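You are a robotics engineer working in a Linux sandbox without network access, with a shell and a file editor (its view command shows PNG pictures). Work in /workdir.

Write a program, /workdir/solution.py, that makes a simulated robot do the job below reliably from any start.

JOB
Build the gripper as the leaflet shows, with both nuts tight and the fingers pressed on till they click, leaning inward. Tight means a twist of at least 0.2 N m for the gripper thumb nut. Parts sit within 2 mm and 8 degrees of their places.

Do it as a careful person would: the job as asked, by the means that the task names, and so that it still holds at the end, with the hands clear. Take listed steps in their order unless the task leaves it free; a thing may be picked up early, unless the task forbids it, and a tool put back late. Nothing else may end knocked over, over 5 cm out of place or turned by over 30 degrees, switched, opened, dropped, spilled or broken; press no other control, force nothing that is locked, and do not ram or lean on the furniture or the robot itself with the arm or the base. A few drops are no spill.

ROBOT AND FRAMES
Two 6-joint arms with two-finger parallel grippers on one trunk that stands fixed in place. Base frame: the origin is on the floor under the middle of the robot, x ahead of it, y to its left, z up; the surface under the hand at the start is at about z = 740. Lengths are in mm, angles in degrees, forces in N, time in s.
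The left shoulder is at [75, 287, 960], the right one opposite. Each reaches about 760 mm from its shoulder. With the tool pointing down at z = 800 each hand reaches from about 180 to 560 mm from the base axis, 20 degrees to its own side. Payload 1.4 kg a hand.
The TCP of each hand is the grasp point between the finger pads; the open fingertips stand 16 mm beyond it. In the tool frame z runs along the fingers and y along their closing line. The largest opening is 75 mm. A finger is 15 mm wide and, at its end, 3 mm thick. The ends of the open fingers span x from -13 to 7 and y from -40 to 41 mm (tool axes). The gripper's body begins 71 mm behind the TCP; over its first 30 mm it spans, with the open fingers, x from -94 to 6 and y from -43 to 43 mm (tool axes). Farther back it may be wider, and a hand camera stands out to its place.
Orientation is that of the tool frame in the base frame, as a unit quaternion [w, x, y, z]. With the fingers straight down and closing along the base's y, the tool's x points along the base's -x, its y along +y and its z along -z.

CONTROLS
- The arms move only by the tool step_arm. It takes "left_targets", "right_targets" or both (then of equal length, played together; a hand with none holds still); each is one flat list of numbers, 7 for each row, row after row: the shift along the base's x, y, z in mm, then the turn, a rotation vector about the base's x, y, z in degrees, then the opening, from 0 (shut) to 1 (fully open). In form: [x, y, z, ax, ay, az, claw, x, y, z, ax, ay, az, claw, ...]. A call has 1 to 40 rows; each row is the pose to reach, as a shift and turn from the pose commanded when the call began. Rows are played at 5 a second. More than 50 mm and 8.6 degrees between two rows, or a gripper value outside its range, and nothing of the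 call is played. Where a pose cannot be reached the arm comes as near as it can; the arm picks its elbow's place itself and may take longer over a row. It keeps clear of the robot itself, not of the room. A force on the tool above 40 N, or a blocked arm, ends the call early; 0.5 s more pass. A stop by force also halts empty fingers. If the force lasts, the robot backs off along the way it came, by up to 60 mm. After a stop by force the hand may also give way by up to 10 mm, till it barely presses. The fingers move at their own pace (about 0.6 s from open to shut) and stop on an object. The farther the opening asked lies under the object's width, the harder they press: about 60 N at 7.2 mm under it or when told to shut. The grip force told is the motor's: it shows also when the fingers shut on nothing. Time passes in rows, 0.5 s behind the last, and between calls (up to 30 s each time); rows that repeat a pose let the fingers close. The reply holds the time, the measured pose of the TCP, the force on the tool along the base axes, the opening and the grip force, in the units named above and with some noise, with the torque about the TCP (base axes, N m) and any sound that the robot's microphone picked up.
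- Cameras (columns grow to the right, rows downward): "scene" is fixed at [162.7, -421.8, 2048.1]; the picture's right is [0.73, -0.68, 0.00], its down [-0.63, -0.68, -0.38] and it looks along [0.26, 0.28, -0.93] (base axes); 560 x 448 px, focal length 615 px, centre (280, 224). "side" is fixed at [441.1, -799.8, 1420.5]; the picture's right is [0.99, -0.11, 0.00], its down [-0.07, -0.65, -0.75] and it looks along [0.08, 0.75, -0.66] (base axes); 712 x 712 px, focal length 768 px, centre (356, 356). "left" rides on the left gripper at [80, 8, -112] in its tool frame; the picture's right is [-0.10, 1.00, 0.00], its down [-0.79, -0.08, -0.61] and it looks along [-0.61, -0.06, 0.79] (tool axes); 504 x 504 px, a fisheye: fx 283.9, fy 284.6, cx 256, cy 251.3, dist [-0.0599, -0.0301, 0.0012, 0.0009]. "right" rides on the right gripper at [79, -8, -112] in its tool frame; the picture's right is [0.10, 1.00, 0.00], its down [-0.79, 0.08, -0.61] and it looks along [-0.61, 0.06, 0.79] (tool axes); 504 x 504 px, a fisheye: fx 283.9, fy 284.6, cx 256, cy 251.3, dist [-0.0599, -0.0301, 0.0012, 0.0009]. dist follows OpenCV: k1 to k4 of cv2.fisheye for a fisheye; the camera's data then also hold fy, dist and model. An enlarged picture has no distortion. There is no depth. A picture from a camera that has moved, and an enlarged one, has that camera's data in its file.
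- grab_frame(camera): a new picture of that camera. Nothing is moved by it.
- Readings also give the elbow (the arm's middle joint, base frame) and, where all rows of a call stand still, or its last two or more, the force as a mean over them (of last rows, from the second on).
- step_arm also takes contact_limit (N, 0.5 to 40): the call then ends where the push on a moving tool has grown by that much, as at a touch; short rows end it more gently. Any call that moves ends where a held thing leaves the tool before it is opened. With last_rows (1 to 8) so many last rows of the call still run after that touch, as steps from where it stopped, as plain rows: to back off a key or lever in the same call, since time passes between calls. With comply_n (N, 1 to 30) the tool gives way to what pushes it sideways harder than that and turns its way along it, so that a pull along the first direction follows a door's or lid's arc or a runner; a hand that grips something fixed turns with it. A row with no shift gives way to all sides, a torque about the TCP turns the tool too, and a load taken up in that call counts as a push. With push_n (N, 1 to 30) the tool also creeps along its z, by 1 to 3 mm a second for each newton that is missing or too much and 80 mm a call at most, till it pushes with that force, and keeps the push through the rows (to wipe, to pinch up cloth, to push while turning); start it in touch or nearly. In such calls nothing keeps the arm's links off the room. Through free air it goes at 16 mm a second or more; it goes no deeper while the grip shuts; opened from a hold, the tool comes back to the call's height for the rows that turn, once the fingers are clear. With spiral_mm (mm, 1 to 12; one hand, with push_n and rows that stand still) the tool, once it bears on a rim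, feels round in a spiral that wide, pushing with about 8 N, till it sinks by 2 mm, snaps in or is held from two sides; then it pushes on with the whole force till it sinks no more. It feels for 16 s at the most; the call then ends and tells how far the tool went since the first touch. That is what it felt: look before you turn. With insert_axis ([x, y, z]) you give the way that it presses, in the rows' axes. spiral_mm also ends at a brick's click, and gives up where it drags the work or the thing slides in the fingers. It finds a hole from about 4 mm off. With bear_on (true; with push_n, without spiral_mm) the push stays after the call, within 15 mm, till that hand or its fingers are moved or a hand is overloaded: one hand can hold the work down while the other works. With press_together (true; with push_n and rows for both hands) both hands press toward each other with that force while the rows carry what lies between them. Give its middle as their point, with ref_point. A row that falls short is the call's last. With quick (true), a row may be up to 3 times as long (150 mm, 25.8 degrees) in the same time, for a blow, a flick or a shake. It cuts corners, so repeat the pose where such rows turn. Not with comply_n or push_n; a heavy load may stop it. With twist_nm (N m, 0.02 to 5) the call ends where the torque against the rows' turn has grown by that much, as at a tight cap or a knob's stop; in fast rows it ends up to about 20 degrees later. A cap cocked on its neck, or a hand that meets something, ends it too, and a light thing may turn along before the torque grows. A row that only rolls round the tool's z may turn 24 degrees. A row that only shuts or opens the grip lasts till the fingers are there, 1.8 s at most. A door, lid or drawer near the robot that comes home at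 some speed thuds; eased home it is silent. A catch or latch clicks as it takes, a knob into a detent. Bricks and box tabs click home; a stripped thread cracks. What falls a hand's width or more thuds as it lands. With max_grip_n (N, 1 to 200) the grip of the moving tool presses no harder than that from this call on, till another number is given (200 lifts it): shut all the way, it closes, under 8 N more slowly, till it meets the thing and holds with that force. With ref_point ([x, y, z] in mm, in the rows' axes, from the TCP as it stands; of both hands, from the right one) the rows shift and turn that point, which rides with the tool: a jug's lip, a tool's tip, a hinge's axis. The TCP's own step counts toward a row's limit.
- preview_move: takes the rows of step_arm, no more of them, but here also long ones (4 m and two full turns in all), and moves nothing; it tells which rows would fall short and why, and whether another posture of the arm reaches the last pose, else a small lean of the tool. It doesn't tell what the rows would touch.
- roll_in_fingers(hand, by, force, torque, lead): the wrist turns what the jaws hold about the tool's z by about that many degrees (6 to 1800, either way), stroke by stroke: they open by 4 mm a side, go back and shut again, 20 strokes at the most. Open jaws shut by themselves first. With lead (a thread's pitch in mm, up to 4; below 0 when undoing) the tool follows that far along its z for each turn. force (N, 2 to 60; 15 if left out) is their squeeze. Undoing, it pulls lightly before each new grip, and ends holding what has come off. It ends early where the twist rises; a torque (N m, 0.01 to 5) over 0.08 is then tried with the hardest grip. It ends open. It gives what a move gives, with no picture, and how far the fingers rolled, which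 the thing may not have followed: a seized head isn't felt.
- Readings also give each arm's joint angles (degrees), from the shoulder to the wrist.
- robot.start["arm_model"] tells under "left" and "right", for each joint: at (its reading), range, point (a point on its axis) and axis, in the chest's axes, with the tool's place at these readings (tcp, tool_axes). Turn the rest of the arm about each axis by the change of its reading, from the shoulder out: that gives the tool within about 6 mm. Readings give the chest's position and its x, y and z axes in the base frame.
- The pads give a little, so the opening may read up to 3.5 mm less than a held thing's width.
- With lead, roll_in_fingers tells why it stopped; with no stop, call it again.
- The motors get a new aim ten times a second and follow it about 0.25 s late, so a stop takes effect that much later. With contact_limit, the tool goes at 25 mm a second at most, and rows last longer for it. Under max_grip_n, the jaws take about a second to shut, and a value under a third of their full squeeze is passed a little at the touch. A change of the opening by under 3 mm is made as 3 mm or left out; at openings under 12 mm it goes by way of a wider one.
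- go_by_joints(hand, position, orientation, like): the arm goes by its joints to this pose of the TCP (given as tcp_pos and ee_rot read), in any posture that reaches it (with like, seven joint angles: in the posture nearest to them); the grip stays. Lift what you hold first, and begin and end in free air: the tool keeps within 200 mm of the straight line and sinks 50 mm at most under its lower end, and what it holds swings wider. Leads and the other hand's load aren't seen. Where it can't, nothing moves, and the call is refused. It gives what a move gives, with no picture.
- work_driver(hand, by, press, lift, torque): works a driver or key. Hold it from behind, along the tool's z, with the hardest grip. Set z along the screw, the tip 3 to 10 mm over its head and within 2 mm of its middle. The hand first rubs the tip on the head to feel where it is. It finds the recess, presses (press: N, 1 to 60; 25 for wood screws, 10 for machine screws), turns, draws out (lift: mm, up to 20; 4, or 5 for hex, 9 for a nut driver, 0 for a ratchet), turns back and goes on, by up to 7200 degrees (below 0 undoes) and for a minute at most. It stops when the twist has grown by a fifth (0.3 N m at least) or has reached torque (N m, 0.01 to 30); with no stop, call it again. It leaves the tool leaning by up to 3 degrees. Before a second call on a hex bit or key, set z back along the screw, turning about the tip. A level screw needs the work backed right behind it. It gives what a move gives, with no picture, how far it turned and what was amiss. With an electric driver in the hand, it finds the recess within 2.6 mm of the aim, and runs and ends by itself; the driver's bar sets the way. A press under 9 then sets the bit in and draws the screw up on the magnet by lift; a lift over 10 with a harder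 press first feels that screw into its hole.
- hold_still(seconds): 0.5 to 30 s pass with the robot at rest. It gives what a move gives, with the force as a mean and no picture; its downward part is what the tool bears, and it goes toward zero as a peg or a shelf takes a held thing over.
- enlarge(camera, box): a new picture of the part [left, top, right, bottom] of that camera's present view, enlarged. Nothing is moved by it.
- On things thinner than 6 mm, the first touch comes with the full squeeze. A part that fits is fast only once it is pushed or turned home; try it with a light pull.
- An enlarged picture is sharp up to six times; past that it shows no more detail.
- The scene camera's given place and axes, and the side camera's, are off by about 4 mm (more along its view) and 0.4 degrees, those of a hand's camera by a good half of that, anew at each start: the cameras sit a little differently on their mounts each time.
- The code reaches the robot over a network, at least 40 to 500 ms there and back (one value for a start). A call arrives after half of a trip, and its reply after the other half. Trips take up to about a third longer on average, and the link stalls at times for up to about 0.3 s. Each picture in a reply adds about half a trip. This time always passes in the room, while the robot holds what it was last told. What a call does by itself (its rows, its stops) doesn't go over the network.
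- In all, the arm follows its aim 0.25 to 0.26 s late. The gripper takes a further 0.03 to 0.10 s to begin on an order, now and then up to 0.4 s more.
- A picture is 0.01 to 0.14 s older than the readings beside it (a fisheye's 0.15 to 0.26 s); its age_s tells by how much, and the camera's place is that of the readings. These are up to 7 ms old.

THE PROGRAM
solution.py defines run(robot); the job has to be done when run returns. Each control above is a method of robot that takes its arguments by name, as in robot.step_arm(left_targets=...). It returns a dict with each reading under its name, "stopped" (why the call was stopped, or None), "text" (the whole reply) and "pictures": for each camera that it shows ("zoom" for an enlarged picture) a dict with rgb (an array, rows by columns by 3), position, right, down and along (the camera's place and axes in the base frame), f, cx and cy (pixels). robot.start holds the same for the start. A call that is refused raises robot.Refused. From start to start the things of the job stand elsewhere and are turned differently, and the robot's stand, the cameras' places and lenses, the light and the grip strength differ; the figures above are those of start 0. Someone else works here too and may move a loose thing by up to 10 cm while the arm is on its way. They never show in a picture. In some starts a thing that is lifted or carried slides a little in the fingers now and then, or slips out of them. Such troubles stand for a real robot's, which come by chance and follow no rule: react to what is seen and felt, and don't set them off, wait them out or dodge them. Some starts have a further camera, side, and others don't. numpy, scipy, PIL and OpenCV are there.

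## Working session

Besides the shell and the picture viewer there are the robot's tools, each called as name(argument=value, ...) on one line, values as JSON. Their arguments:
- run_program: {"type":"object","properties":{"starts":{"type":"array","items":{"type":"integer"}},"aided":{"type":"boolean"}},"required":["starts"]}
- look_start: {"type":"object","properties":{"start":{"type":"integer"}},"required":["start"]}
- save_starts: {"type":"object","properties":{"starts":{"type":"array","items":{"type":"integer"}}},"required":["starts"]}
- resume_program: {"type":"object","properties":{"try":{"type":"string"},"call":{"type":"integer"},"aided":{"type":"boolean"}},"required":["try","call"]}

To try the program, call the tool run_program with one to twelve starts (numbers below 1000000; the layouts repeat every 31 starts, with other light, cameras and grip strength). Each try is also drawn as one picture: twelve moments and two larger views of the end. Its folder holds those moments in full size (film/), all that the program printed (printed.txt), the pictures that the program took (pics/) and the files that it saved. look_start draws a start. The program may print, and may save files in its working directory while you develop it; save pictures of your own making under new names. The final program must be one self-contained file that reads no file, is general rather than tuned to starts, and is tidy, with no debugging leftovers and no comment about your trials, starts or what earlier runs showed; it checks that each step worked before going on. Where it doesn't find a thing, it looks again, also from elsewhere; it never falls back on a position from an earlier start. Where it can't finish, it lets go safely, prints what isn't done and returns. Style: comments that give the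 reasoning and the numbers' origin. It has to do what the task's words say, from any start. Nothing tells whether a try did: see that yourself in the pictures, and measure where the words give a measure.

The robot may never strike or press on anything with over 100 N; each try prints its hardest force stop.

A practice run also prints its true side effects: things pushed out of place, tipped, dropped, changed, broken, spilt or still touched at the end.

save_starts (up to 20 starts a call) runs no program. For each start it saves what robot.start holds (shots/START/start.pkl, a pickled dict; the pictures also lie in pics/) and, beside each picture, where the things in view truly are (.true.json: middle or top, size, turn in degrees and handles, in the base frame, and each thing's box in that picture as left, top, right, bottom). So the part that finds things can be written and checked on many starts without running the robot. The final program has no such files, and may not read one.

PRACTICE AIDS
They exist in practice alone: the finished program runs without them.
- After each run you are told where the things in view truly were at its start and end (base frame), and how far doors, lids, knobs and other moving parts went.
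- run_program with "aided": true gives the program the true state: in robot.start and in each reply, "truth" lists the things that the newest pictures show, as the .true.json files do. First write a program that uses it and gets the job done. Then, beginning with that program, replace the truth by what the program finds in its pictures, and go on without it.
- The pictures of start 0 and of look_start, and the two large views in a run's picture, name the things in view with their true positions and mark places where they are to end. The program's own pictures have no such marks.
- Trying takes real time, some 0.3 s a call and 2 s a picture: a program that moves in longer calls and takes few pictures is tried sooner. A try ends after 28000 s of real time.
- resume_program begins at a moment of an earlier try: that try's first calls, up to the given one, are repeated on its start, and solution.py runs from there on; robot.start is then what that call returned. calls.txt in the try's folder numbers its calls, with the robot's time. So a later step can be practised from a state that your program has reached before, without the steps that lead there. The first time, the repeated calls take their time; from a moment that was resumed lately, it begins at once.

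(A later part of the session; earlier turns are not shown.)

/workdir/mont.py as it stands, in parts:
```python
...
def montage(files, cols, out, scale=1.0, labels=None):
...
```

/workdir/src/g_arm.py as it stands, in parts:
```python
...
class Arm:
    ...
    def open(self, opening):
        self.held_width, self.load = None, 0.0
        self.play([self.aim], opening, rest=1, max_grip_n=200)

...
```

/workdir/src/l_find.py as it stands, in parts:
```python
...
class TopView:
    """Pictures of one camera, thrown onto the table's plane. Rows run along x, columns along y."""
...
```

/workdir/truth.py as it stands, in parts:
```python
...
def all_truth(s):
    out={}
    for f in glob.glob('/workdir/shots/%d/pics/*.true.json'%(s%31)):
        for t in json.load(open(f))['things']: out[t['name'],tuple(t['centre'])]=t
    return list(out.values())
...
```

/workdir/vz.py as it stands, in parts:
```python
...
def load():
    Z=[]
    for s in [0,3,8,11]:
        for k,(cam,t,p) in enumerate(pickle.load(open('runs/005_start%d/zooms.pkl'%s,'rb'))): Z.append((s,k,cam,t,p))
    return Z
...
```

```bash
cd /workdir; cat src/k_skill.py src/m_job.py
```

```text
from j_plan import *
# ---------------------------------------------------------------------------------------------
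# Skills: look, pick up, put down, fit in
# ---------------------------------------------------------------------------------------------
def in_axes(place, matrix):
    """A 6 x 6 matrix that is given in the axes of that pose, in the room's axes."""
    axes = carried(pose(turn=place[:3, :3]))
    return axes @ matrix @ axes.T


def corners_of(thing, grow=0.0):
    shape = thing.shape
    return apply(thing.pose, shape.middle + (shape.half + grow) * list(product((-1, 1), repeat=3)))


def doubt_between(scene, arm, thing):
    """One sigma in mm of where the thing is, as the hand's camera sees it."""
    rates = scene.relation(arm.camera, thing)[1][:3]
    return float(np.sqrt(np.linalg.eigvalsh(rates @ scene.belief.cov @ rates.T)[-1]))


def park(scene, arm):
    """Out to its own side, clear of the other arm's work and of the scene camera's view."""
    if norm(gap(arm.pose, arm.parked)[:3]) > 40:
        travel(scene, arm, arm.parked)


def spot(scene, arm, thing, stray=None):
    """Measures a thing that lies loose or is built in."""
    margin = min(3 * doubt_between(scene, arm, thing), 40) + (6 if stray is None else 16)
    picture = arm.zoom(corners_of(thing, margin))
    if not scene.measure(arm.camera, [picture], thing, scene.children(thing), stray):
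        raise NotSeen(f"the {thing.name} isn't where it was")
    return picture


def check_grip(scene, arm, thing, picture=None):
    """Measures how the thing lies in the jaws. It can only have slid along the pads."""
    slide = thing.in_own_axes(in_axes(arm.pose, doubts(3, 0.05, 3, 0.3, 6, 0.3)), arm.pose[:3, 3])
    picture = picture or arm.zoom(corners_of(thing, 8))
    if not scene.measure(arm.camera, [picture], thing, stray=slide):
        raise NotSeen(f"the {thing.name} isn't seen in the jaws")


def fetch(scene, thing, transfer):
    arm = transfer.arm
    park(scene, arm.other)

    def tool():
        return thing.pose @ transfer.alike @ transfer.grasp

    opening = best_opening(tool(), transfer.width, scene.obstacles(thing))[0]
    out = way_out(tool())
    beside = corners_of(thing)[:, 2].max() - lowest(tool(), opening)[0]
    travel(scene, arm, within_reach(arm, shifted(tool(), out * (beside + 22))), opening)
    spot(scene, arm, thing, thing.sliding(6, 8))
    margin = (opening - transfer.width) / 2
    arm.approach(shifted(tool(), out * (beside + 5)), margin / 4, out)
    spot(scene, arm, thing)
    if beside > 12:
        arm.approach(shifted(tool(), out * 6), margin / 4, out)
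        spot(scene, arm, thing)
    arm.approach(shifted(tool(), out * 3), 0.7, out)
    if arm.lower(tool(), 9, way=out):
        let_go(scene, arm, opening, beside + 15)
        thing.blur(thing.sliding(4, 10))
        raise Trouble(f"the jaws didn't get down beside the {thing.name}")
    arm.shut(thing.kind.force)
    if not -4.5 < arm.width - transfer.width < 2:
        width = arm.width
        let_go(scene, arm, opening, beside + 15)
        thing.blur(thing.sliding(4, 10))
        raise Trouble(f"the jaws shut to {width:.1f} mm on the {thing.name}")
    # The pads square the thing up and centre it; of a lean they may take out any share.
    held = thing.pose @ transfer.alike
    tool_now = arm.pose
    pinch, axis = apply(held, transfer.pinch), held[:3, :3] @ transfer.axis
    axis = axis * np.sign(axis @ tool_now[:3, 1])
    squaring = np.degrees(np.cross(axis, tool_now[:3, 1])) @ tool_now[:3, :3]
    lean = abs(squaring[0])
    held = turned(held, tool_now[:3, :3] @ (squaring * [0.5, 0, 1]), pinch)
    held = shifted(held, tool_now[:3, 1] * ((tool_now[:3, 3] - pinch) @ tool_now[:3, 1]))
    to_thing = carried(pose(pinch - held[:3, 3], tool_now[:3, :3]))
    thing.hand_over(arm, held, to_thing @ np.diag([1, 0, 1, 0.3, 1, 0]) @ np.linalg.inv(to_thing),
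                    to_thing @ doubts(0.25, 0.15, 0.25, 0.4 + lean / 2, 1.0, 0.4) @ to_thing.T)
    arm.held_width, arm.load = arm.width, thing.kind.mass
    rise(arm, 30)
    check_grip(scene, arm, thing)


def rise(arm, by):
    start = arm.pose
    out = way_out(start)
    # A rising tool is drawn some 3 mm toward the shoulder, so the first steps are steered.
    for height in (4, 9, 16, 26):
        if height < by:
            arm.glide(shifted(start, out * height))
    arm.glide(within_reach(arm, shifted(start, out * by)))


def let_go(scene, arm, opening, height):
    arm.open(opening)
    rise(arm, height)


def release(scene, arm, thing, parent, place, kept, doubt):
    """Lets go of the thing, which comes to rest at that place, and rises clear of it."""
    opening = best_opening(arm.pose, arm.held_width + 1, scene.obstacles(thing))[0]
    beside = corners_of(thing)[:, 2].max() - lowest(arm.pose, opening)[0]
    thing.hand_over(parent, place, kept, doubt)
    let_go(scene, arm, opening, beside + 20)


def resting(thing, place, floor):
    """The pose in which a thing that is let go at this place comes to lie."""
    kind = thing.kind
    ups = np.vstack([(rest @ kind.alike)[:, 2, :3] for rest in kind.rests])
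    up = place[:3, :3] @ ups[(ups @ place[2, :3]).argmax()]
    corners = apply(place, thing.shape.corners)
    foot = corners[corners[:, 2] < corners[:, 2].min() + 0.5].mean(0)
    place = turned(place, unit(np.cross(up, Z)) * angle_between(up, Z), foot)
    return shifted(place, Z * (floor - apply(place, thing.shape.corners)[:, 2].min()))


def set_down(scene, arm, thing, place):
    """On the mat."""
    def tool():
        held = place @ inv(thing.local)
        under = min(apply(place, thing.shape.corners)[:, 2].min(), lowest(held, arm.width + 8)[0] - 1)
        return shifted(held, Z * (MAT_Z - under))

    travel(scene, arm, shifted(tool(), Z * 25), pace=0.8)
    check_grip(scene, arm, thing)
    arm.approach(shifted(tool(), Z * 6), 1.5)
    arm.ease(arm.lower(shifted(tool(), 1.5 * Z), 9, play=1) or arm.lower(shifted(tool(), -6 * Z), 3.5, play=1))
    lies = resting(thing, thing.pose, MAT_Z)
    release(scene, arm, thing, None, lies, np.diag([1, 1, 0, 0, 0, 1]), doubts(1, 1, 0.05, 0.05, 0.05, 2))
    spot(scene, arm, thing, thing.sliding(5, 10))


def sight(scene, arm, thing, mate, mouth):
    """Measures the held thing and its mate in one picture. mouth is where they meet first."""
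    body = mate.parent or mate
    points = np.vstack([corners_of(thing, 4), mouth + 26 * np.array(list(product((-1, 1), repeat=3)))])
    picture = arm.zoom(points)
    check_grip(scene, arm, thing, picture)
    found = scene.measure(arm.camera, [picture], body, scene.children(body),
                          loose=0.1 * (mate is not body))
    if mate is not body:
        found = scene.measure(arm.camera, [picture], mate) or found
    return found


def survey_body(scene, arm, body):
    """Measures all that is built so far."""
    picture = arm.zoom(corners_of(body, 10))
    if not scene.measure(arm.camera, [picture], body, scene.children(body), body.sliding(5, 5), loose=0.05):
        raise NotSeen("the body isn't where it was")


def line_up(scene, arm, thing, mate, seat, entry):
    """Brings the held thing just over its mate. seat() is its pose in the room when it is built in;
    it meets the mate entry mm above that."""
    def tool(height):
        return shifted(seat() @ inv(thing.local), Z * height)

    # From beside the seat the held thing hides little, and two lines of sight give the height.
    aside = unit(tool(0)[:3, 1] * [1, 1, 0])
    aside = min((aside, -aside), key=lambda way: arm.strain(shifted(tool(entry + 30), 55 * way)))
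    body = mate.parent or mate
    top = max(corners_of(t)[:, 2].max() for t in (body, *scene.children(body)))
    over = max(top - seat()[2, 3], entry) + 18
    travel(scene, arm, within_reach(arm, shifted(tool(over), 55 * aside)), pace=0.8)
    survey_body(scene, arm, body)
    check_grip(scene, arm, thing)
    arm.glide(tool(over))
    for height, within in ((entry + 14, 1.5), (entry + 4, 0.6)):
        arm.approach(tool(height), within)
        sight(scene, arm, thing, mate, seat()[:3, 3] + Z * entry)
    arm.approach(tool(entry + 2), 0.35)


def height_after_touch(scene, arm, thing, mate, seat):
    """Looks how far the held thing is over its seat. A touch may have shifted it and the body."""
    body = mate.parent or mate
    thing.blur(thing.in_own_axes(in_axes(arm.pose, doubts(0.4, 0.05, 0.8, 0.3, 1.5, 0.3)), arm.pose[:3, 3]))
    body.blur(body.sliding(0.3, 0.3))
    sight(scene, arm, thing, mate, thing.pose[:3, 3])
    note("touched", thing.name, gap(seat(), thing.pose))
    return thing.pose[2, 3] - seat()[2, 3]


def slip_in(scene, arm, thing, mate, seat, entry, enough):
    """Lowers the lined-up thing with a light push till it is less than enough mm over its seat.
    Where it catches, the hand feels round in wider and wider circles. The push stays."""
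    def tool(height):
        return shifted(seat() @ inv(thing.local), Z * height)

    for radius in (1.5, 2.5, 3.5, 4.5, 5.5, 0):
        pressed = arm.lower(tool(entry - 3.5), 6)
        if not pressed:
            # From here on the mate guides it.
            inside = shifted(arm.pose, Z * (seat()[2, 3] - thing.pose[2, 3]))
            pressed = (arm.lower(shifted(inside, 2 * Z), 10, 3.5, 0.5)
                       or arm.lower(shifted(inside, -4 * Z), 5, play=0.5))
        if height_after_touch(scene, arm, thing, mate, seat) < enough:
            return True
        if radius:
            arm.circle(radius, 2.0)
            arm.ease(pressed, keep=2)
    return False


def fit_in(scene, arm, thing, mate, seat, entry, enough):
    """Tells the lead of the joints' aim at which the hand bears on nothing."""
    for _ in range(3):
        line_up(scene, arm, thing, mate, seat, entry)
        free = arm.aim - arm.q
        if slip_in(scene, arm, thing, mate, seat, entry, enough):
            return free
        arm.relax(free)
        rise(arm, entry + 20 + seat()[2, 3] - thing.pose[2, 3])
    raise Trouble(f"the {thing.name} doesn't go in")


def leave_built(scene, arm, thing, body, seat):
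    release(scene, arm, thing, body, seat(), np.zeros((6, 6)), doubts(0.3, 0.3, 0.2, 0.3, 0.3, 0.5))
    survey_body(scene, arm, body)
    spot(scene, arm, thing, doubts(0.5, 0.5, 4, 2, 2, 2))
    note("BUILT", thing.name, gap(seat(), thing.pose))


def press_home(scene, arm, thing, seat, most):
    """Pushes harder and harder, up to most N, keeping the tool upright. Tells if it clicked."""
    start = arm.pose
    for _ in range(30):
        arm.nudge(4, arm.miss(start)[1])
        note("press", arm.force[2], gap(seat(), thing.pose), arm.width)
        if "click" in arm.reply["text"]:
            note("TEXT", arm.reply["text"][-300:], list(arm.reply))
            return True
        if arm.force[2] > most:
            break
    return False


def note(*words):
    pass
from l_find import *
# ---------------------------------------------------------------------------------------------
# The job
# ---------------------------------------------------------------------------------------------
BENCH = (320.0, 0.0)      # here both hands reach all of the gripper with their tools upright


def orient(scene, arm):
    """At first the hand may be 30 mm from where it is read. A wide view of all things ties it to them."""
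    tray = max(scene.trays, key=lambda tray: arm.side * tray.pose[1, 3])
    park(scene, arm.other)
    for x, z in ((400, 960), (470, 890)):
        turn = rot(Z * 20 * arm.side * (z < 900)) @ rot(Y * 170)
        travel(scene, arm, within_reach(arm, pose((x, 0.8 * tray.pose[1, 3], z), turn)), MOST_OPENING)
        if not scene.measure(arm.camera, [arm.shoot()], tray, scene.things, loose=1.0, least=0.2):
            raise NotSeen("the trays aren't seen from the hand")


def bring(scene, thing, goals, rise):
    """Gets the thing into a hand that can take it to one of the goals; tells the arm and the goal."""
    for _ in range(5):
        transfer = plan(scene, thing, goals, rise)
        if transfer is None:
            raise Trouble(f"neither hand can take the {thing.name}")
        note("PLAN", thing.name, transfer.arm.hand, "cost", transfer.cost, "width", transfer.width, "goal", transfer.goal, "tilt", tilt_of(thing.pose @ transfer.alike @ transfer.grasp), tilt_of(transfer.place @ transfer.grasp))
        fetch(scene, thing, transfer)
        if transfer.goal is not None:
            return transfer.arm, transfer.goal
        set_down(scene, transfer.arm, thing, transfer.place)
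    raise Trouble(f"the {thing.name} doesn't come to lie as planned")


def move_body(scene, body):
    goals = [level(*BENCH, MAT_Z, yaw) for yaw in (90, -90)]
    arm, goal = bring(scene, body, goals, 10)
    set_down(scene, arm, body, goals[goal])


def take(scene, name, seat, entry):
    """Gets a loose part of that name into a hand. Tells the arm, the part and the alike of its seat."""
    thing = [thing for thing in scene.things if thing.name == name and thing.parent is None][0]
    alikes = [alike for alike in thing.kind.alike if alike[2, 2] > 0]
    arm, goal = bring(scene, thing, [seat() @ alike for alike in alikes], entry)
    mark(scene, "held " + name)
    return arm, thing, alikes[goal]


def build_in(scene, name, mate, place, entry, force=0.0):
    arm, thing, alike = take(scene, name, place, entry)

    def seat():
        return place() @ alike

    free = fit_in(scene, arm, thing, mate, seat, entry, entry - 4 if force else 4.5)
    if force:
        press_home(scene, arm, thing, seat, force)
        height_after_touch(scene, arm, thing, mate, seat)
    arm.relax(free)
    leave_built(scene, arm, thing, mate.parent or mate, seat)
    return thing


HARDEST_GRIP = 200
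THREAD, PITCH = 7.4, 1.25      # a nut rests this far over its seat till its thread takes


def nut_grip(seat, yaw, height):
    """The upright tool with its jaws' ends that far over a nut's seat."""
    return level(*seat[:3, 3], yaw) @ pose((PAD_X, 0, height + JAW_END), rot(Y * 180))


def stroke_range(arm, seat):
    """The yaws at the two ends of the longest clockwise stroke that the arm can make there."""
    yaws = np.arange(0, -720, -5.0)
    fine = arm.strain(np.array([nut_grip(seat, yaw, 15) for yaw in yaws])) < 2
    runs = np.split(np.arange(len(yaws)), np.flatnonzero(np.diff(fine)) + 1)
    longest = max(runs, key=lambda run: len(run) * fine[run[0]])
    return yaws[longest[0]], yaws[longest[-1]]


def turn_nut(arm, seat, by, pace=1.0, **options):
    """Clockwise about the stud. Tells how far the tool turned, and if the twist stopped it."""
    start, count = arm.pose, int(np.ceil(by / (0.9 * ROW_DEGREES * pace)))
    stopped = False
    try:
        arm.follow([shifted(turned(start, -Z * angle, seat[:3, 3]), -Z * PITCH * angle / 360)
                    for angle in np.linspace(0, by, count + 1)[1:]], pace=pace, **options)
    except Stopped:
        stopped = True
    return wrap(yaw_of(start) - yaw_of(arm.pose) - 130) + 130, stopped


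def regrip_nut(scene, arm, nut, seat, first):
    """Opens, swings back to the yaw first, and shuts on the nut again. Tells the nut's height."""
    def height():
        return nut.pose[2, 3] - seat()[2, 3]

    body = nut.parent
    arm.open(40)
    arm.glide(shifted(arm.pose, Z * 12))
    back = (first + 30 - (yaw_of(arm.pose) - 180)) % 360 - 30
    yaws = np.linspace(first - back, first, int(abs(back) / (1.8 * ROW_DEGREES)) + 2)[1:]
    arm.follow([nut_grip(seat(), yaw, height() + 16) for yaw in yaws], pace=2)
    nut.blur(doubts(0.01, 0.01, 0.5, 0.01, 0.01, 0.01))
    body.blur(body.sliding(1, 1))
    picture = arm.zoom(corners_of(nut, 25))
    rest = [thing for thing in scene.children(body) if thing is not nut]
    if not (scene.measure(arm.camera, [picture], body, rest, body.sliding(3, 3), loose=0.1)
            and scene.measure(arm.camera, [picture], nut)):
        raise NotSeen("the nut isn't seen on its stud")
    arm.approach(nut_grip(seat(), first, height() + 5), 1.5)
    arm.shut(HARDEST_GRIP)
    note("NUT", gap(seat(), nut.pose)[:3], "body", body.pose[:2, 3], yaw_of(body.pose), arm.reply[arm.hand + "_gripper_force"])
    return height()


def tighten(arm, seat):
    """Turns in short steps. Tells if the twist got well over the 0.2 N m that are asked for."""
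    twists = []
    for _ in range(10):
        went = turn_nut(arm, seat, 3)[0]
        twists.append(arm.twist)
        note("more", went, arm.twist, arm.force)
    return sorted(twists)[-2] > 0.3


def screw_on(scene, body, side):
    def seat():
        return body.pose @ level(side * STUD_X, 0, 74.6)

    arm, nut, _ = take(scene, "nut", seat, 14)
    first, last = stroke_range(arm, seat())
    alike = min(nut.kind.alike, key=lambda alike: norm(gap(seat() @ alike @ inv(nut.local),
                                                           nut_grip(seat(), first - 8, 0))[3:]))
    free = fit_in(scene, arm, nut, body, lambda: shifted(seat() @ alike, Z * THREAD), 13.7 - THREAD, 2.5)
    total, is_snug = turn_nut(arm, seat(), first - last - 16)
    arm.relax(free)
    nut.hand_over(body, shifted(seat(), Z * (THREAD - 0.5)), np.zeros((6, 6)), doubts(0.1, 0.1, 1, 0.3, 0.3, 0.01))
    for _ in range(40):
        mark(scene, "stroke")
        height = regrip_nut(scene, arm, nut, seat, first)
        if is_snug and height < 2.5:
            free = arm.aim - arm.q
            is_tight = tighten(arm, seat())
            arm.relax(free)
            if is_tight:
                let_go(scene, arm, 40, 35)
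                survey_body(scene, arm, body)
                note("NUT END", "body", body.pose[:2, 3], yaw_of(body.pose))
                return nut
            is_snug = False
        else:
            went, is_snug = turn_nut(arm, seat(), first - last, 2, twist_nm=0.25)
            total += went
            is_snug |= total > 360 * (THREAD / PITCH + 1)
            note("stroke", is_snug, went, total, arm.twist, arm.force, gap(seat(), arm.pose)[:3])
    raise Trouble("the nut doesn't get tight")


def assemble(scene):
    body = [thing for thing in scene.things if thing.name == "body"][0]
    move_body(scene, body)
    servo = build_in(scene, "servo", body, lambda: body.pose @ level(-10, 0, 16), 24)
    for side in (1, -1):
        build_in(scene, "spacer", body, lambda: body.pose @ level(side * STUD_X, 0, 40), 48.3)
    frame = build_in(scene, "frame", body, lambda: body.pose @ level(0, 0, 52), 36.3)
    pinion = build_in(scene, "pinion", servo, lambda: pose(apply(servo.pose, (10, 0, 42)), frame.pose[:3, :3]), 10.5)
    sliders = [build_in(scene, "slider", frame, lambda: slider_seat(body, frame, pinion, side), 10.5) for side in (1, -1)]
    build_in(scene, "cover", body, lambda: body.pose @ level(0, 0, 68.6), 20.2)
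    mark(scene, "covered")
    for side in (1, -1):
        screw_on(scene, body, side)
    mark(scene, "nuts")
    fingers = [build_in(scene, "finger", slider, lambda: slider.pose @ level(0, 0, 18), 12.8, 30) for slider in sliders]
    for finger in fingers:
        build_in(scene, "tip", finger, lambda: finger.pose @ level(-8, 0, 36), 21, 20)


def slider_seat(body, frame, pinion, side):
    """Along the frame's pocket, where its teeth fall between the pinion's."""
    guide = frame.pose @ level(0, 0, 6, 180 * (frame.pose[:3, 0] @ body.pose[:3, 0] * side < 0))
    gear = inv(guide) @ pinion.pose
    return guide @ level(26 + gear[0, 3] - 12 * np.radians(wrap(yaw_of(gear), 22.5)), 0, 0)


def mark(scene, label):
    pass
```

```bash
cd /workdir; cat dev.py truth.py lg.sh lv.sh ov.sh mont.py solution.py; cat t8.py
```

```text
"""Development harness: logging, overlays, checkpoints."""
import sys, os, time, pickle, traceback
os.environ.setdefault('OMP_NUM_THREADS','1'); os.environ.setdefault('OPENBLAS_NUM_THREADS','1')
sys.path.insert(0,'/workdir/src'); sys.path.insert(0,'/workdir')
import importlib, glob
MODS=[importlib.import_module(os.path.basename(f)[:-3]) for f in sorted(glob.glob('/workdir/src/[a-z]_*.py'))]
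globals().update({k:v for k,v in vars(MODS[-1]).items() if not k.startswith('__')})
import truth as TR
cv2.setNumThreads(1)
np.set_printoptions(precision=2,suppress=True,linewidth=200)
STATE={'calls':0,'t0':time.time(),'pic':0,'time':0,'truth':None,'log':None}
def fmt(w):
    if isinstance(w,(float,np.floating)): return '%.2f'%w
    if isinstance(w,np.ndarray): return '['+' '.join('%.2f'%v for v in w.ravel())+']'
    return str(w)
def note(*words):
    if STATE['log'] is None: STATE['log']=open('log.txt','a')
    STATE['log'].write('%d t%.0f r%.0f '%(STATE['calls'],STATE['time'],time.time()-STATE['t0'])+' '.join(map(fmt,words))+'\n'); STATE['log'].flush()
for m in MODS: m.note=note
class Proxy:
    def __init__(s,robot): s.__dict__['robot']=robot; s.__dict__['start']=robot.start; s.__dict__['Refused']=robot.Refused
    def __getattr__(s,name):
        f=getattr(s.robot,name)
        def call(**k):
            r=f(**k); STATE['calls']+=1; STATE['time']=r.get('time_s',STATE['time'])
            if r.get('truth'): STATE['truth']=r['truth']
            if name in('step_arm','hold_still'):
                for line in r['text'].split('\n'):
                    if not line.startswith(('left_','right_','chest','time_s','stopped','left joints allow','right joints allow')) and line.strip(): note('  TEXT',line[:260])
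            if r.get('stopped'): note('  STOP',r['stopped'])
            return r
        return call
def overlay(picture,where,parts,screens,name,label=''):
    im=cv2.cvtColor(picture.rgb,cv2.COLOR_RGB2BGR).copy(); e=Edges(picture,where,parts,screens)
    if len(e):
        px,_=e.project(where); sure=e.match(where,1.3)[2]
        for p,s in zip(px,sure): cv2.circle(im,tuple(int(round(v*4)) for v in p),4,(0,255,0) if s>0.3 else (255,0,255),-1,cv2.LINE_AA,2)
    cv2.putText(im,label,(4,im.shape[0]-8),0,0.6,(0,255,255),2)
    os.makedirs('ov',exist_ok=True); cv2.imwrite('ov/%s.jpg'%name,im)
_measure=Scene.measure
def measure(self,camera,pictures,thing,company=(),stray=None,*a,**k):
    before=inv(camera.pose)@thing.pose@pose(thing.shape.middle); t=time.process_time()
    fit=_measure(self,camera,pictures,thing,company,stray,*a,**k)
    after=inv(camera.pose)@thing.pose@pose(thing.shape.middle); STATE['pic']+=1; seems=self.relation(camera,thing)[0]
    R=camera.pose[:3,:3]; g=gap(before,after); g=np.r_[R@g[:3],R@g[3:]]
    rates=self.relation(camera,thing)[1]; Rt=thing.pose[:3,:3]; sd=np.sqrt(np.diag(Rt@rates[:3]@self.belief.cov@rates[:3].T@Rt.T))
    note('  m%d'%STATE['pic'],thing.name,'+%d'%len(company),'held' if isinstance(thing.parent,Arm) else '', 'q %.2f n %d'%(fit.quality,fit.count) if fit else 'NONE','d',g,'sd',sd,'sw %.1f%%'%(100*self.belief.mean[thing.swell][0]),'cpu %.1f'%(time.process_time()-t))
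    to=inv(camera.pose); parts=[(t.shape,inv(after)@to@t.pose) for t in (thing,*company)]
    screens=[(t.shape,to@t.pose) for t in self.things if t is not thing and t not in company]
    if isinstance(camera.parent,Arm): screens+=[(s,to@p) for s,p in hand_shapes(camera.parent.pose,camera.parent.width)[:-1]]
    overlay(pictures[0],seems,parts,[(sh,seems@inv(after)@p) for sh,p in screens],'%04d'%STATE['pic'],'%d %s %s'%(STATE['pic'],thing.name,'%.2f'%fit.quality if fit else 'NONE'))
    return fit
Scene.measure=measure
_play=Arm.play
def play(self,*a,**k):
    p0=self.pose; aim0=self.chain.forward(self.aim)
    try: return _play(self,*a,**k)
    finally:
        with open('joints.txt','a') as f: f.write('%d %d %.2f '%(STATE['calls'],self.side,STATE['time'])+' '.join('%.3f'%v for v in (*self.q,*self.aim,*self.reply[self.hand+'_wrist_force'],*self.reply[self.hand+'_wrist_torque']))+'\n')
        if STATE.get('verbose',True):
            p=self.pose; note('    ',self.hand[0],'at',p[:3,3],'moved',gap(p0,p),'aim+',gap(aim0,self.chain.forward(self.aim))[:3],'lead',gap(self.chain.forward(self.q),self.chain.forward(self.aim))[:3],'w %.1f'%self.width,'F',np.array(self.reply[self.hand+'_wrist_force']),'T',np.array(self.reply[self.hand+'_wrist_torque']))
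Arm.play=play
class Pick(pickle.Pickler):
    def persistent_id(s,o):
        if isinstance(o,Proxy): return 'robot'
        if isinstance(o,Kind): return 'kind:'+o.name
        if isinstance(o,Shape):
            for n,sh in SHAPES.items():
                if sh is o: return 'shape:'+n
def checkpoint(obj,label=''):
    os.makedirs('ck',exist_ok=True)
    with open('ck/%05d.pkl'%STATE['calls'],'wb') as f: Pick(f).dump((obj,{k:STATE[k] for k in('calls','pic','time')}))
    note('CHECKPOINT',STATE['calls'],label)
def restore(robot,run,call):
    class Un(pickle.Unpickler):
        def persistent_load(s,p):
            return robot if p=='robot' else KINDS[p[5:]] if p.startswith('kind:') else SHAPES[p[6:]]
    obj,st=Un(open('/workdir/runs/%s/ck/%05d.pkl'%(run,call),'rb')).load(); STATE.update(st); return obj
def layout_of(robot):
    """Which of the saved layouts this start is (by the arms' start poses)."""
    best=[]
    for t in robot.start['truth']:
        if t['name']=='gripper body': c=np.array(t['centre'])
    for s in range(31):
        b=[t for t in TR.all_truth(s) if t['name']=='gripper body'][0]; best.append(norm(np.array(b['centre'])-c)+abs(wrap(b['yaw']-[t for t in robot.start['truth'] if t['name']=='gripper body'][0]['yaw'])))
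    return int(np.argmin(best))
def true_gap(thing):
    """Nearest true thing of that name against the belief."""
    best=None
    for t in STATE['truth'] or []:
        if TR.NAMES.get(t['name'])==thing.name:
            d=norm(np.array(t['centre'])-apply(thing.pose,thing.shape.middle))
            if best is None or d<best[0]: best=(d,t)
    if best: note('  TRUTH',thing.name,best[1]['centre'],'yaw',best[1]['yaw'],'tilt',best[1]['tilt'],'z',best[1]['foot_top_z'],'belief',apply(thing.pose,thing.shape.middle),'yaw',yaw_of(thing.pose),'tilt',angle_between(thing.pose[:3,2],Z))
def mark(scene,label): checkpoint(scene,label)
for m in MODS: m.mark=mark
def aided_scene(robot):
    sc=Scene(robot); s=layout_of(robot); note('layout',s)
    TR.fill(sc,TR.all_truth(s),0.6,1.0); return sc
def named(sc,name,parent=False): return [t for t in sc.things if t.name==name and (parent is False or t.parent is parent)]
def guarded(f):
    def run(robot):
        try: f(Proxy(robot))
        except Exception as e:
            note('EXC',traceback.format_exc()); print(repr(e)[:200])
        note('END'); print('calls',STATE['calls'],'real %.0f'%(time.time()-STATE['t0']),'cpu %.0f'%time.process_time())
    return run
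import sys; sys.path.insert(0,'/workdir/src')
from a_geom import *
import json,glob
NAMES={'gripper body':'body','guide frame':'frame','slotted cover':'cover','servo motor':'servo','gripper thumb nut':'nut','rubber fingertip':'tip','brass spacer':'spacer','brass pinion':'pinion','toothed slider':'slider','gripper finger':'finger'}
MID={'slider':(-22,7,15.4),'finger':(-2.5,0,28.5)}
def all_truth(s):
    out={}
    for f in glob.glob('/workdir/shots/%d/pics/*.true.json'%(s%31)):
        for t in json.load(open(f))['things']: out[t['name'],tuple(t['centre'])]=t
    return list(out.values())
def true_pose(t):
    n=NAMES[t['name']]; R=rot(Z*t['yaw'])@(rot(X*90) if t['tilt']>45 else np.eye(3))
    p=pose(np.array(t['centre'])-R@MID.get(n,(0,0,0)),R)
    p[2,3]=t['foot_top_z'][0]+(10 if t['tilt']>45 else 0)
    return n,p
def fill(sc,truth,mm=1,deg=1):
    for t in truth:
        if t['name'] in NAMES: sc.add(*true_pose(t),mm,deg)
        elif 'tray' in t['name'] and not sc.trays:
            x,y=t['centre'][:2]; sc.add('tray',level(x,y,740,t['yaw']),mm,deg)
            sc.add('tray',level(550,y+(490 if 'finger' in t['name'] else -490),740,-90),10,2)
#!/bin/bash
# usage: lg.sh run [from_call to_call] ; without moves
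grep -v '^[0-9]* t[0-9]* r[0-9]*      [lr] at' runs/$1/log.txt | awk -v a=${2:-0} -v b=${3:-999999} '($1>=a && $1<=b) || $1 !~ /^[0-9]+$/' | sed 's/ cpu [0-9.]*//; s/  */ /g'
#!/bin/bash
awk -v a=${2:-0} -v b=${3:-999999} '($1>=a && $1<=b)' runs/$1/log.txt | sed 's/ cpu [0-9.]*//; s/  */ /g; s/ T \[.*//; s/\(\.[0-9]\)[0-9]/\1/g; s/ t[0-9]* r[0-9]*//'
#!/bin/bash
# usage: ov.sh run cols scale n1 n2 ...
r=$1; c=$2; s=$3; shift 3; f=""; for n in "$@"; do f="$f runs/$r/ov/$(printf %04d $n).jpg"; done
python - $c $s $f <<'P'
import sys,cv2; sys.path.insert(0,'/workdir')
from mont import montage
ims=[cv2.resize(cv2.imread(f),(600,600),interpolation=cv2.INTER_AREA) for f in sys.argv[3:]]
montage(ims,int(sys.argv[1]),'/workdir/pics/m.png',float(sys.argv[2]))
P
import cv2, numpy as np, sys
def montage(files, cols, out, scale=1.0, labels=None):
    ims=[cv2.imread(f) if isinstance(f,str) else f for f in files]
    h=max(i.shape[0] for i in ims); w=max(i.shape[1] for i in ims)
    rows=(len(ims)+cols-1)//cols
    M=np.zeros((rows*h,cols*w,3),np.uint8)
    for k,i in enumerate(ims):
        r,c=divmod(k,cols); M[r*h:r*h+i.shape[0],c*w:c*w+i.shape[1]]=i
        if labels: cv2.putText(M,str(labels[k]),(c*w+4,r*h+18),0,0.6,(255,0,255),2)
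    if scale!=1: M=cv2.resize(M,None,fx=scale,fy=scale,interpolation=cv2.INTER_AREA)
    cv2.imwrite(out,M)
if __name__=='__main__':
    montage(sys.argv[4:],int(sys.argv[1]),sys.argv[3],float(sys.argv[2]),[f.split('/')[-1] for f in sys.argv[4:]])
import sys; sys.path.insert(0,'/workdir')
from dev import *
@guarded
def run(robot):
    sc=Scene(robot); o=sc.onlookers[0]; g=guess_trays(o,o.lens); y0=(g[0][1,3]+g[1][1,3])/2
    for p in g: sc.add('tray',p,5,2)
    for arm in sc.arms:
        arm.set_park(np.clip(arm.side*y0+450-287,40,175)); park(sc,arm)
    out={'wide':o.shoot(),'tiles':[],'zooms':[],'hand':[],'trays':g,'layout':layout_of(robot)}
    s=o.lens.size/3
    for i,j in product(range(3),repeat=2): out['tiles'].append(o.shoot(np.r_[s*[i,j],s*[i+1,j+1]]))
    TR.fill(sc,TR.all_truth(out['layout']))
    for t in sc.things: out['zooms'].append(o.zoom(corners_of(t,35)))
    for arm,tray in zip(sc.arms,g):
        travel(sc,arm,pose((430,0.8*tray[1,3],930),rot(Y*170))); out['hand'].append(arm.shoot()); park(sc,arm)
    out['start']={k:v for k,v in robot.start.items()}
    pickle.dump(out,open('data.pkl','wb'))
from dev import *
class R: pass
for s in range(31):
    r=R(); r.start=pickle.load(open('shots/%d/start.pkl'%s,'rb')); sc=Scene(r); o=sc.onlookers[0]
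    g=guess_trays(o,o.lens); out=''
    for t in TR.all_truth(s):
        if 'tray' in t['name']:
            p=g['finger' in t['name']]; out+=' err %s %.0f'%((p[:2,3]-t['centre'][:2]).round(),yaw_of(p)-t['yaw'])
    print(s,g[0][:2,3],g[1][:2,3],'sep',g[0][1,3]-g[1][1,3],out)
```

```bash
cd /workdir; cat > t9.py <<'E'
from dev import *
from mont import montage
S=[1,2,34,68,107,23,150,215,267,306]
ims=[]
for s in S:
    d=pickle.load(open('runs/024_start%d/data.pkl'%s,'rb'))
    print(s,d['layout'],d['wide'].focal,d['wide'].told[:3,3],d['tiles'][0].size,d['tiles'][0].focal,d['zooms'][0].size,list(d['start']['pictures']))
    ims.append(cv2.cvtColor(d['wide'].rgb,cv2.COLOR_RGB2BGR))
montage(ims,3,'pics/m.png',1.0,S)
E
python t9.py; ls runs | tail -30; cat runs/023_start11/printed.txt | tail -5
```

```text
1 1 [615.4 615.4] [ 296.3   86.8 1761.7] [560 448] [1843. 1843.] [560 448] ['scene', 'right', 'left', 'side']
2 2 [586.7 586.7] [ 253.6 -239.1 1827.5] [560 448] [1756.9 1756.9] [560 448] ['scene', 'right', 'left', 'side']
34 3 [603.7 603.7] [ 275.  -239.6 1751.6] [560 448] [1808. 1808.] [560 448] ['scene', 'right', 'left', 'side']
68 6 [615.4 615.4] [ 595.7  -84.5 1780.2] [560 448] [1843. 1843.] [560 448] ['scene', 'right', 'left', 'side']
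107 14 [550.7 550.7] [ 277.3 -201.3 1735.2] [560 448] [1649.1 1649.1] [560 448] ['scene', 'right', 'left', 'side']
23 23 [217.1 217.1] [  17.    14.7 1485.9] [560 448] [650.1 650.1] [560 448] ['scene', 'right', 'left', 'side']
150 26 [578. 578.] [ 295.1 -232.7 1766.8] [560 448] [1730.9 1730.9] [560 448] ['scene', 'right', 'left', 'side']
215 29 [484.6 484.6] [ 409.3 -244.2 1773.5] [560 448] [1451.2 1451.2] [560 448] ['scene', 'right', 'left', 'side']
267 19 [578.2 578.2] [ 391.4   -1.1 1908.9] [560 448] [1731.4 1731.4] [560 448] ['scene', 'right', 'left', 'side']
306 27 [511. 511.] [ 244.3   94.5 1866.7] [560 448] [1530.3 1530.3] [560 448] ['scene', 'right', 'left', 'side']
011_start0
012_start0
013_start0
014_start0
015_start0
015_start11
015_start5
016_start0
017_start0
018_start0
019_start0
020_start0
020_start11
020_start5
021_start5
022_start5
023_start0
023_start11
023_start5
023_start8
024_start1
024_start107
024_start150
024_start2
024_start215
024_start23
024_start267
024_start306
024_start34
024_start68
calls 1609 real 2272 cpu 56
```

View /workdir/pics/m.png

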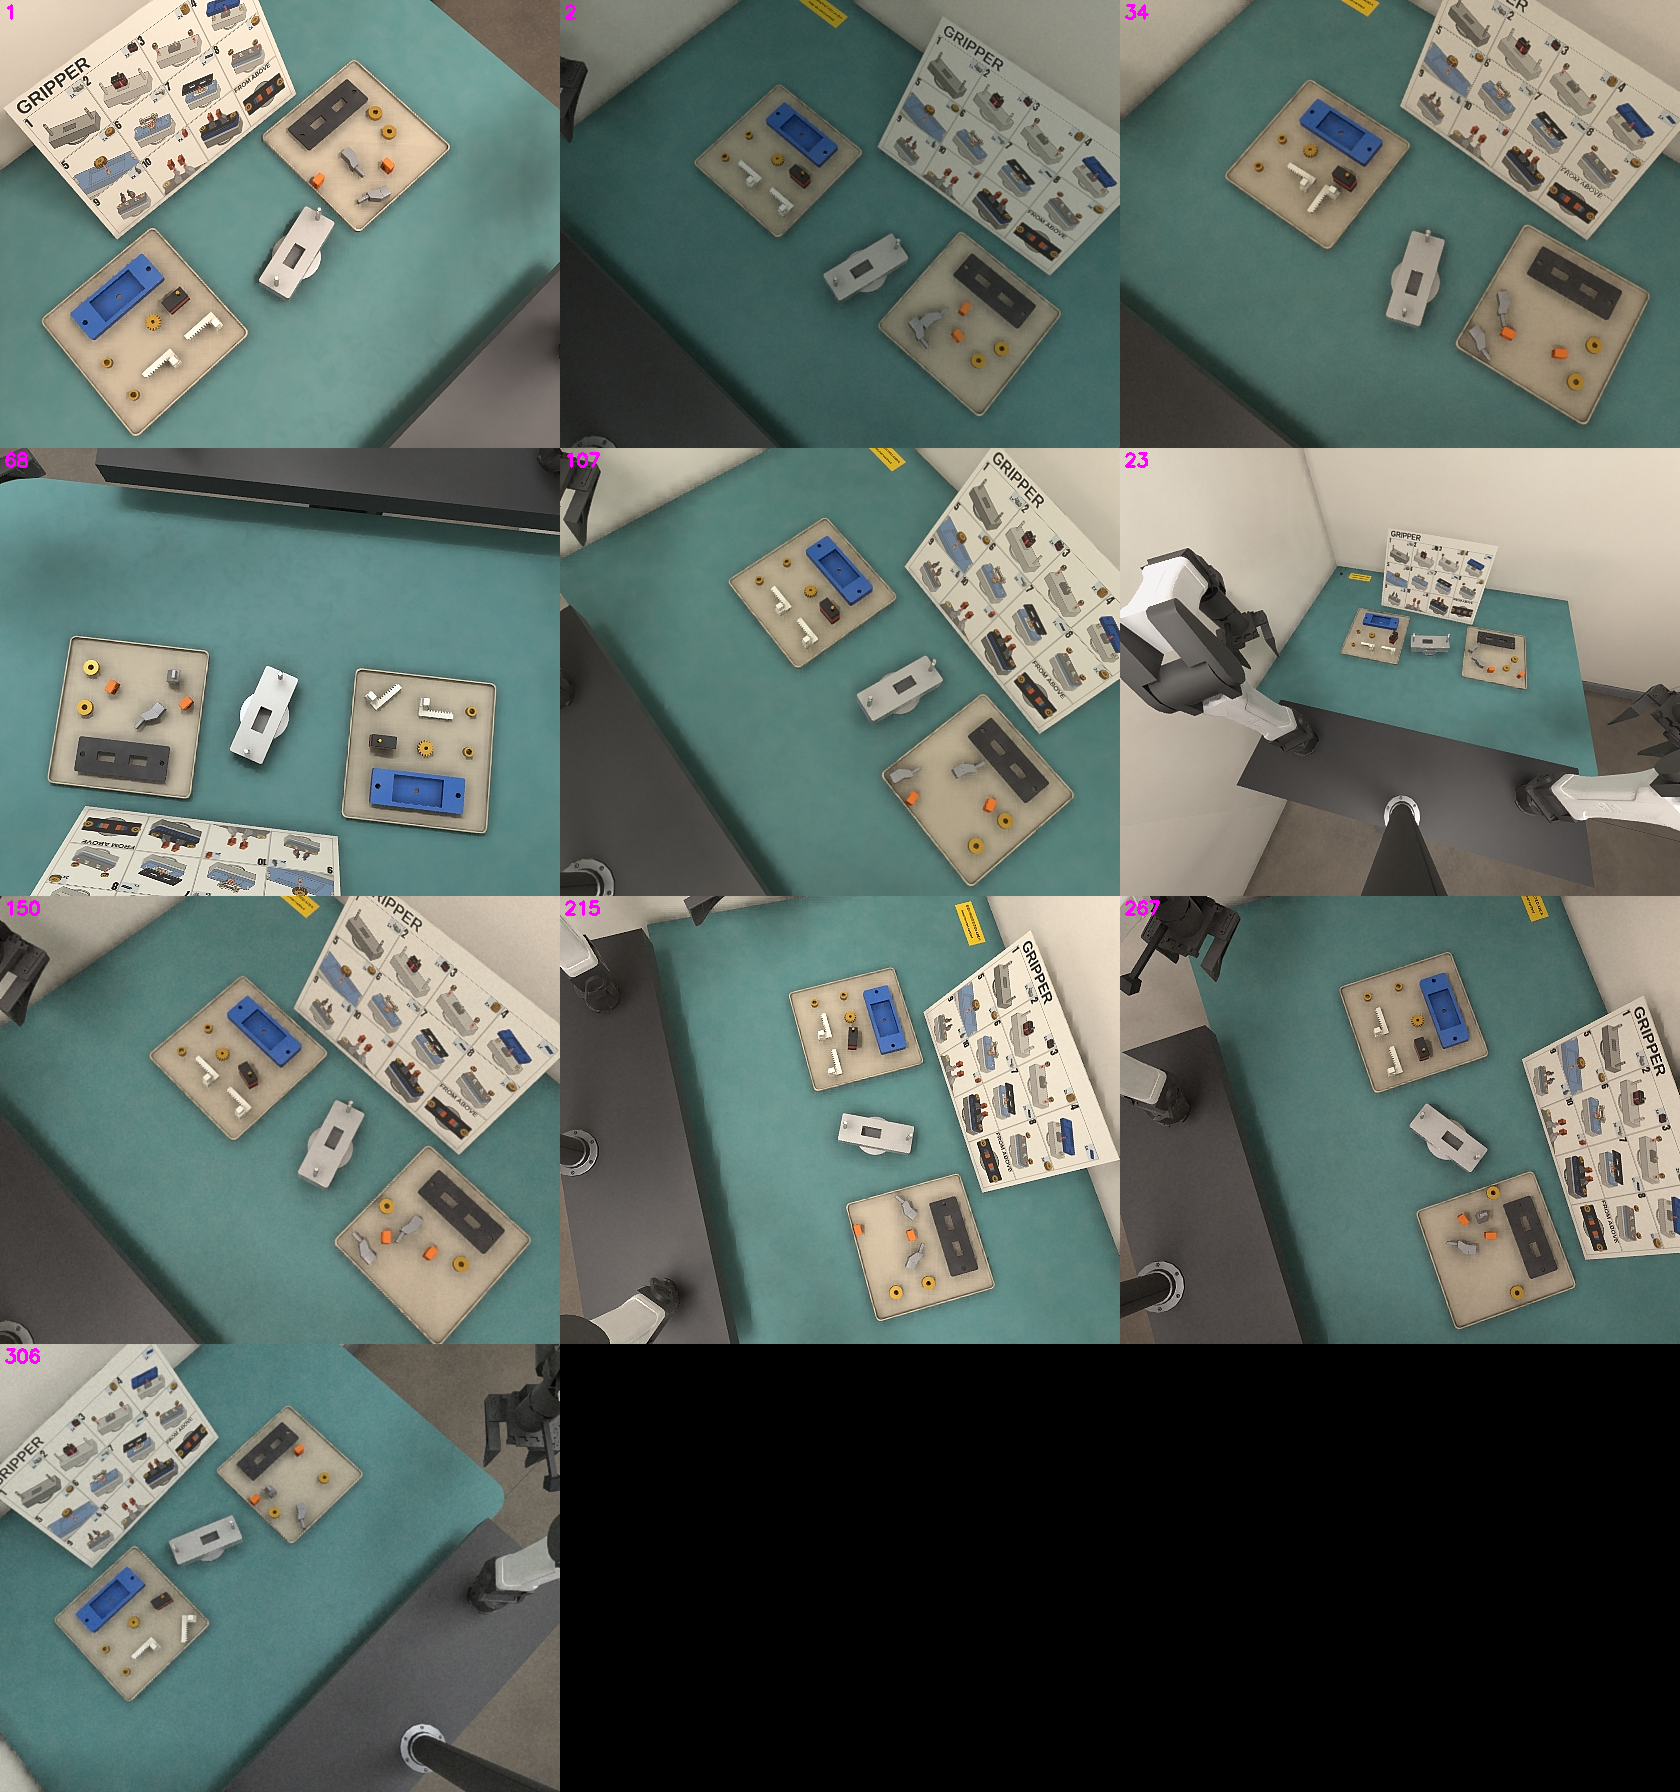

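```bash
cd /workdir; cat > t10.py <<'E'
from dev import *
from mont import montage
from collections import Counter
c=Counter()
for s in range(31):
    for t in TR.all_truth(s): c[t['name'],round(t['tilt']),round(t['foot_top_z'][0]),round(t['foot_top_z'][1])]+=1
for k in sorted(c): print(k,c[k])
S=[1,2,34,68,107,23,150,215,267,306]
ims=[]
for s in S:
    d=pickle.load(open('runs/024_start%d/data.pkl'%s,'rb'))
    y0=(d['trays'][0][1,3]+d['trays'][1][1,3])/2
    v=TopView(d['wide'].told,[d['wide']]+d['tiles'],(380,y0-400),np.array((720,y0+400)),1.0)
    ims.append(cv2.cvtColor(v.rgb[::-1,::-1].astype(np.uint8),cv2.COLOR_RGB2BGR))
montage(ims,2,'pics/m.png',1.0,S)
E
python t10.py
```

```text
('brass pinion', 0, 744, 754) 31
('brass spacer', 0, 744, 756) 62
('gripper body', 0, 740, 828) 31
('gripper drive tray', 0, 740, 752) 15
('gripper finger', 0, 744, 801) 17
('gripper finger', 90, 744, 764) 45
('gripper finger tray', 0, 740, 752) 16
('gripper thumb nut', 0, 744, 758) 62
('guide frame', 0, 744, 761) 31
('rubber fingertip', 0, 744, 770) 62
('servo motor', 0, 744, 796) 31
('slotted cover', 0, 752, 758) 31
('toothed slider', 0, 744, 775) 62
```

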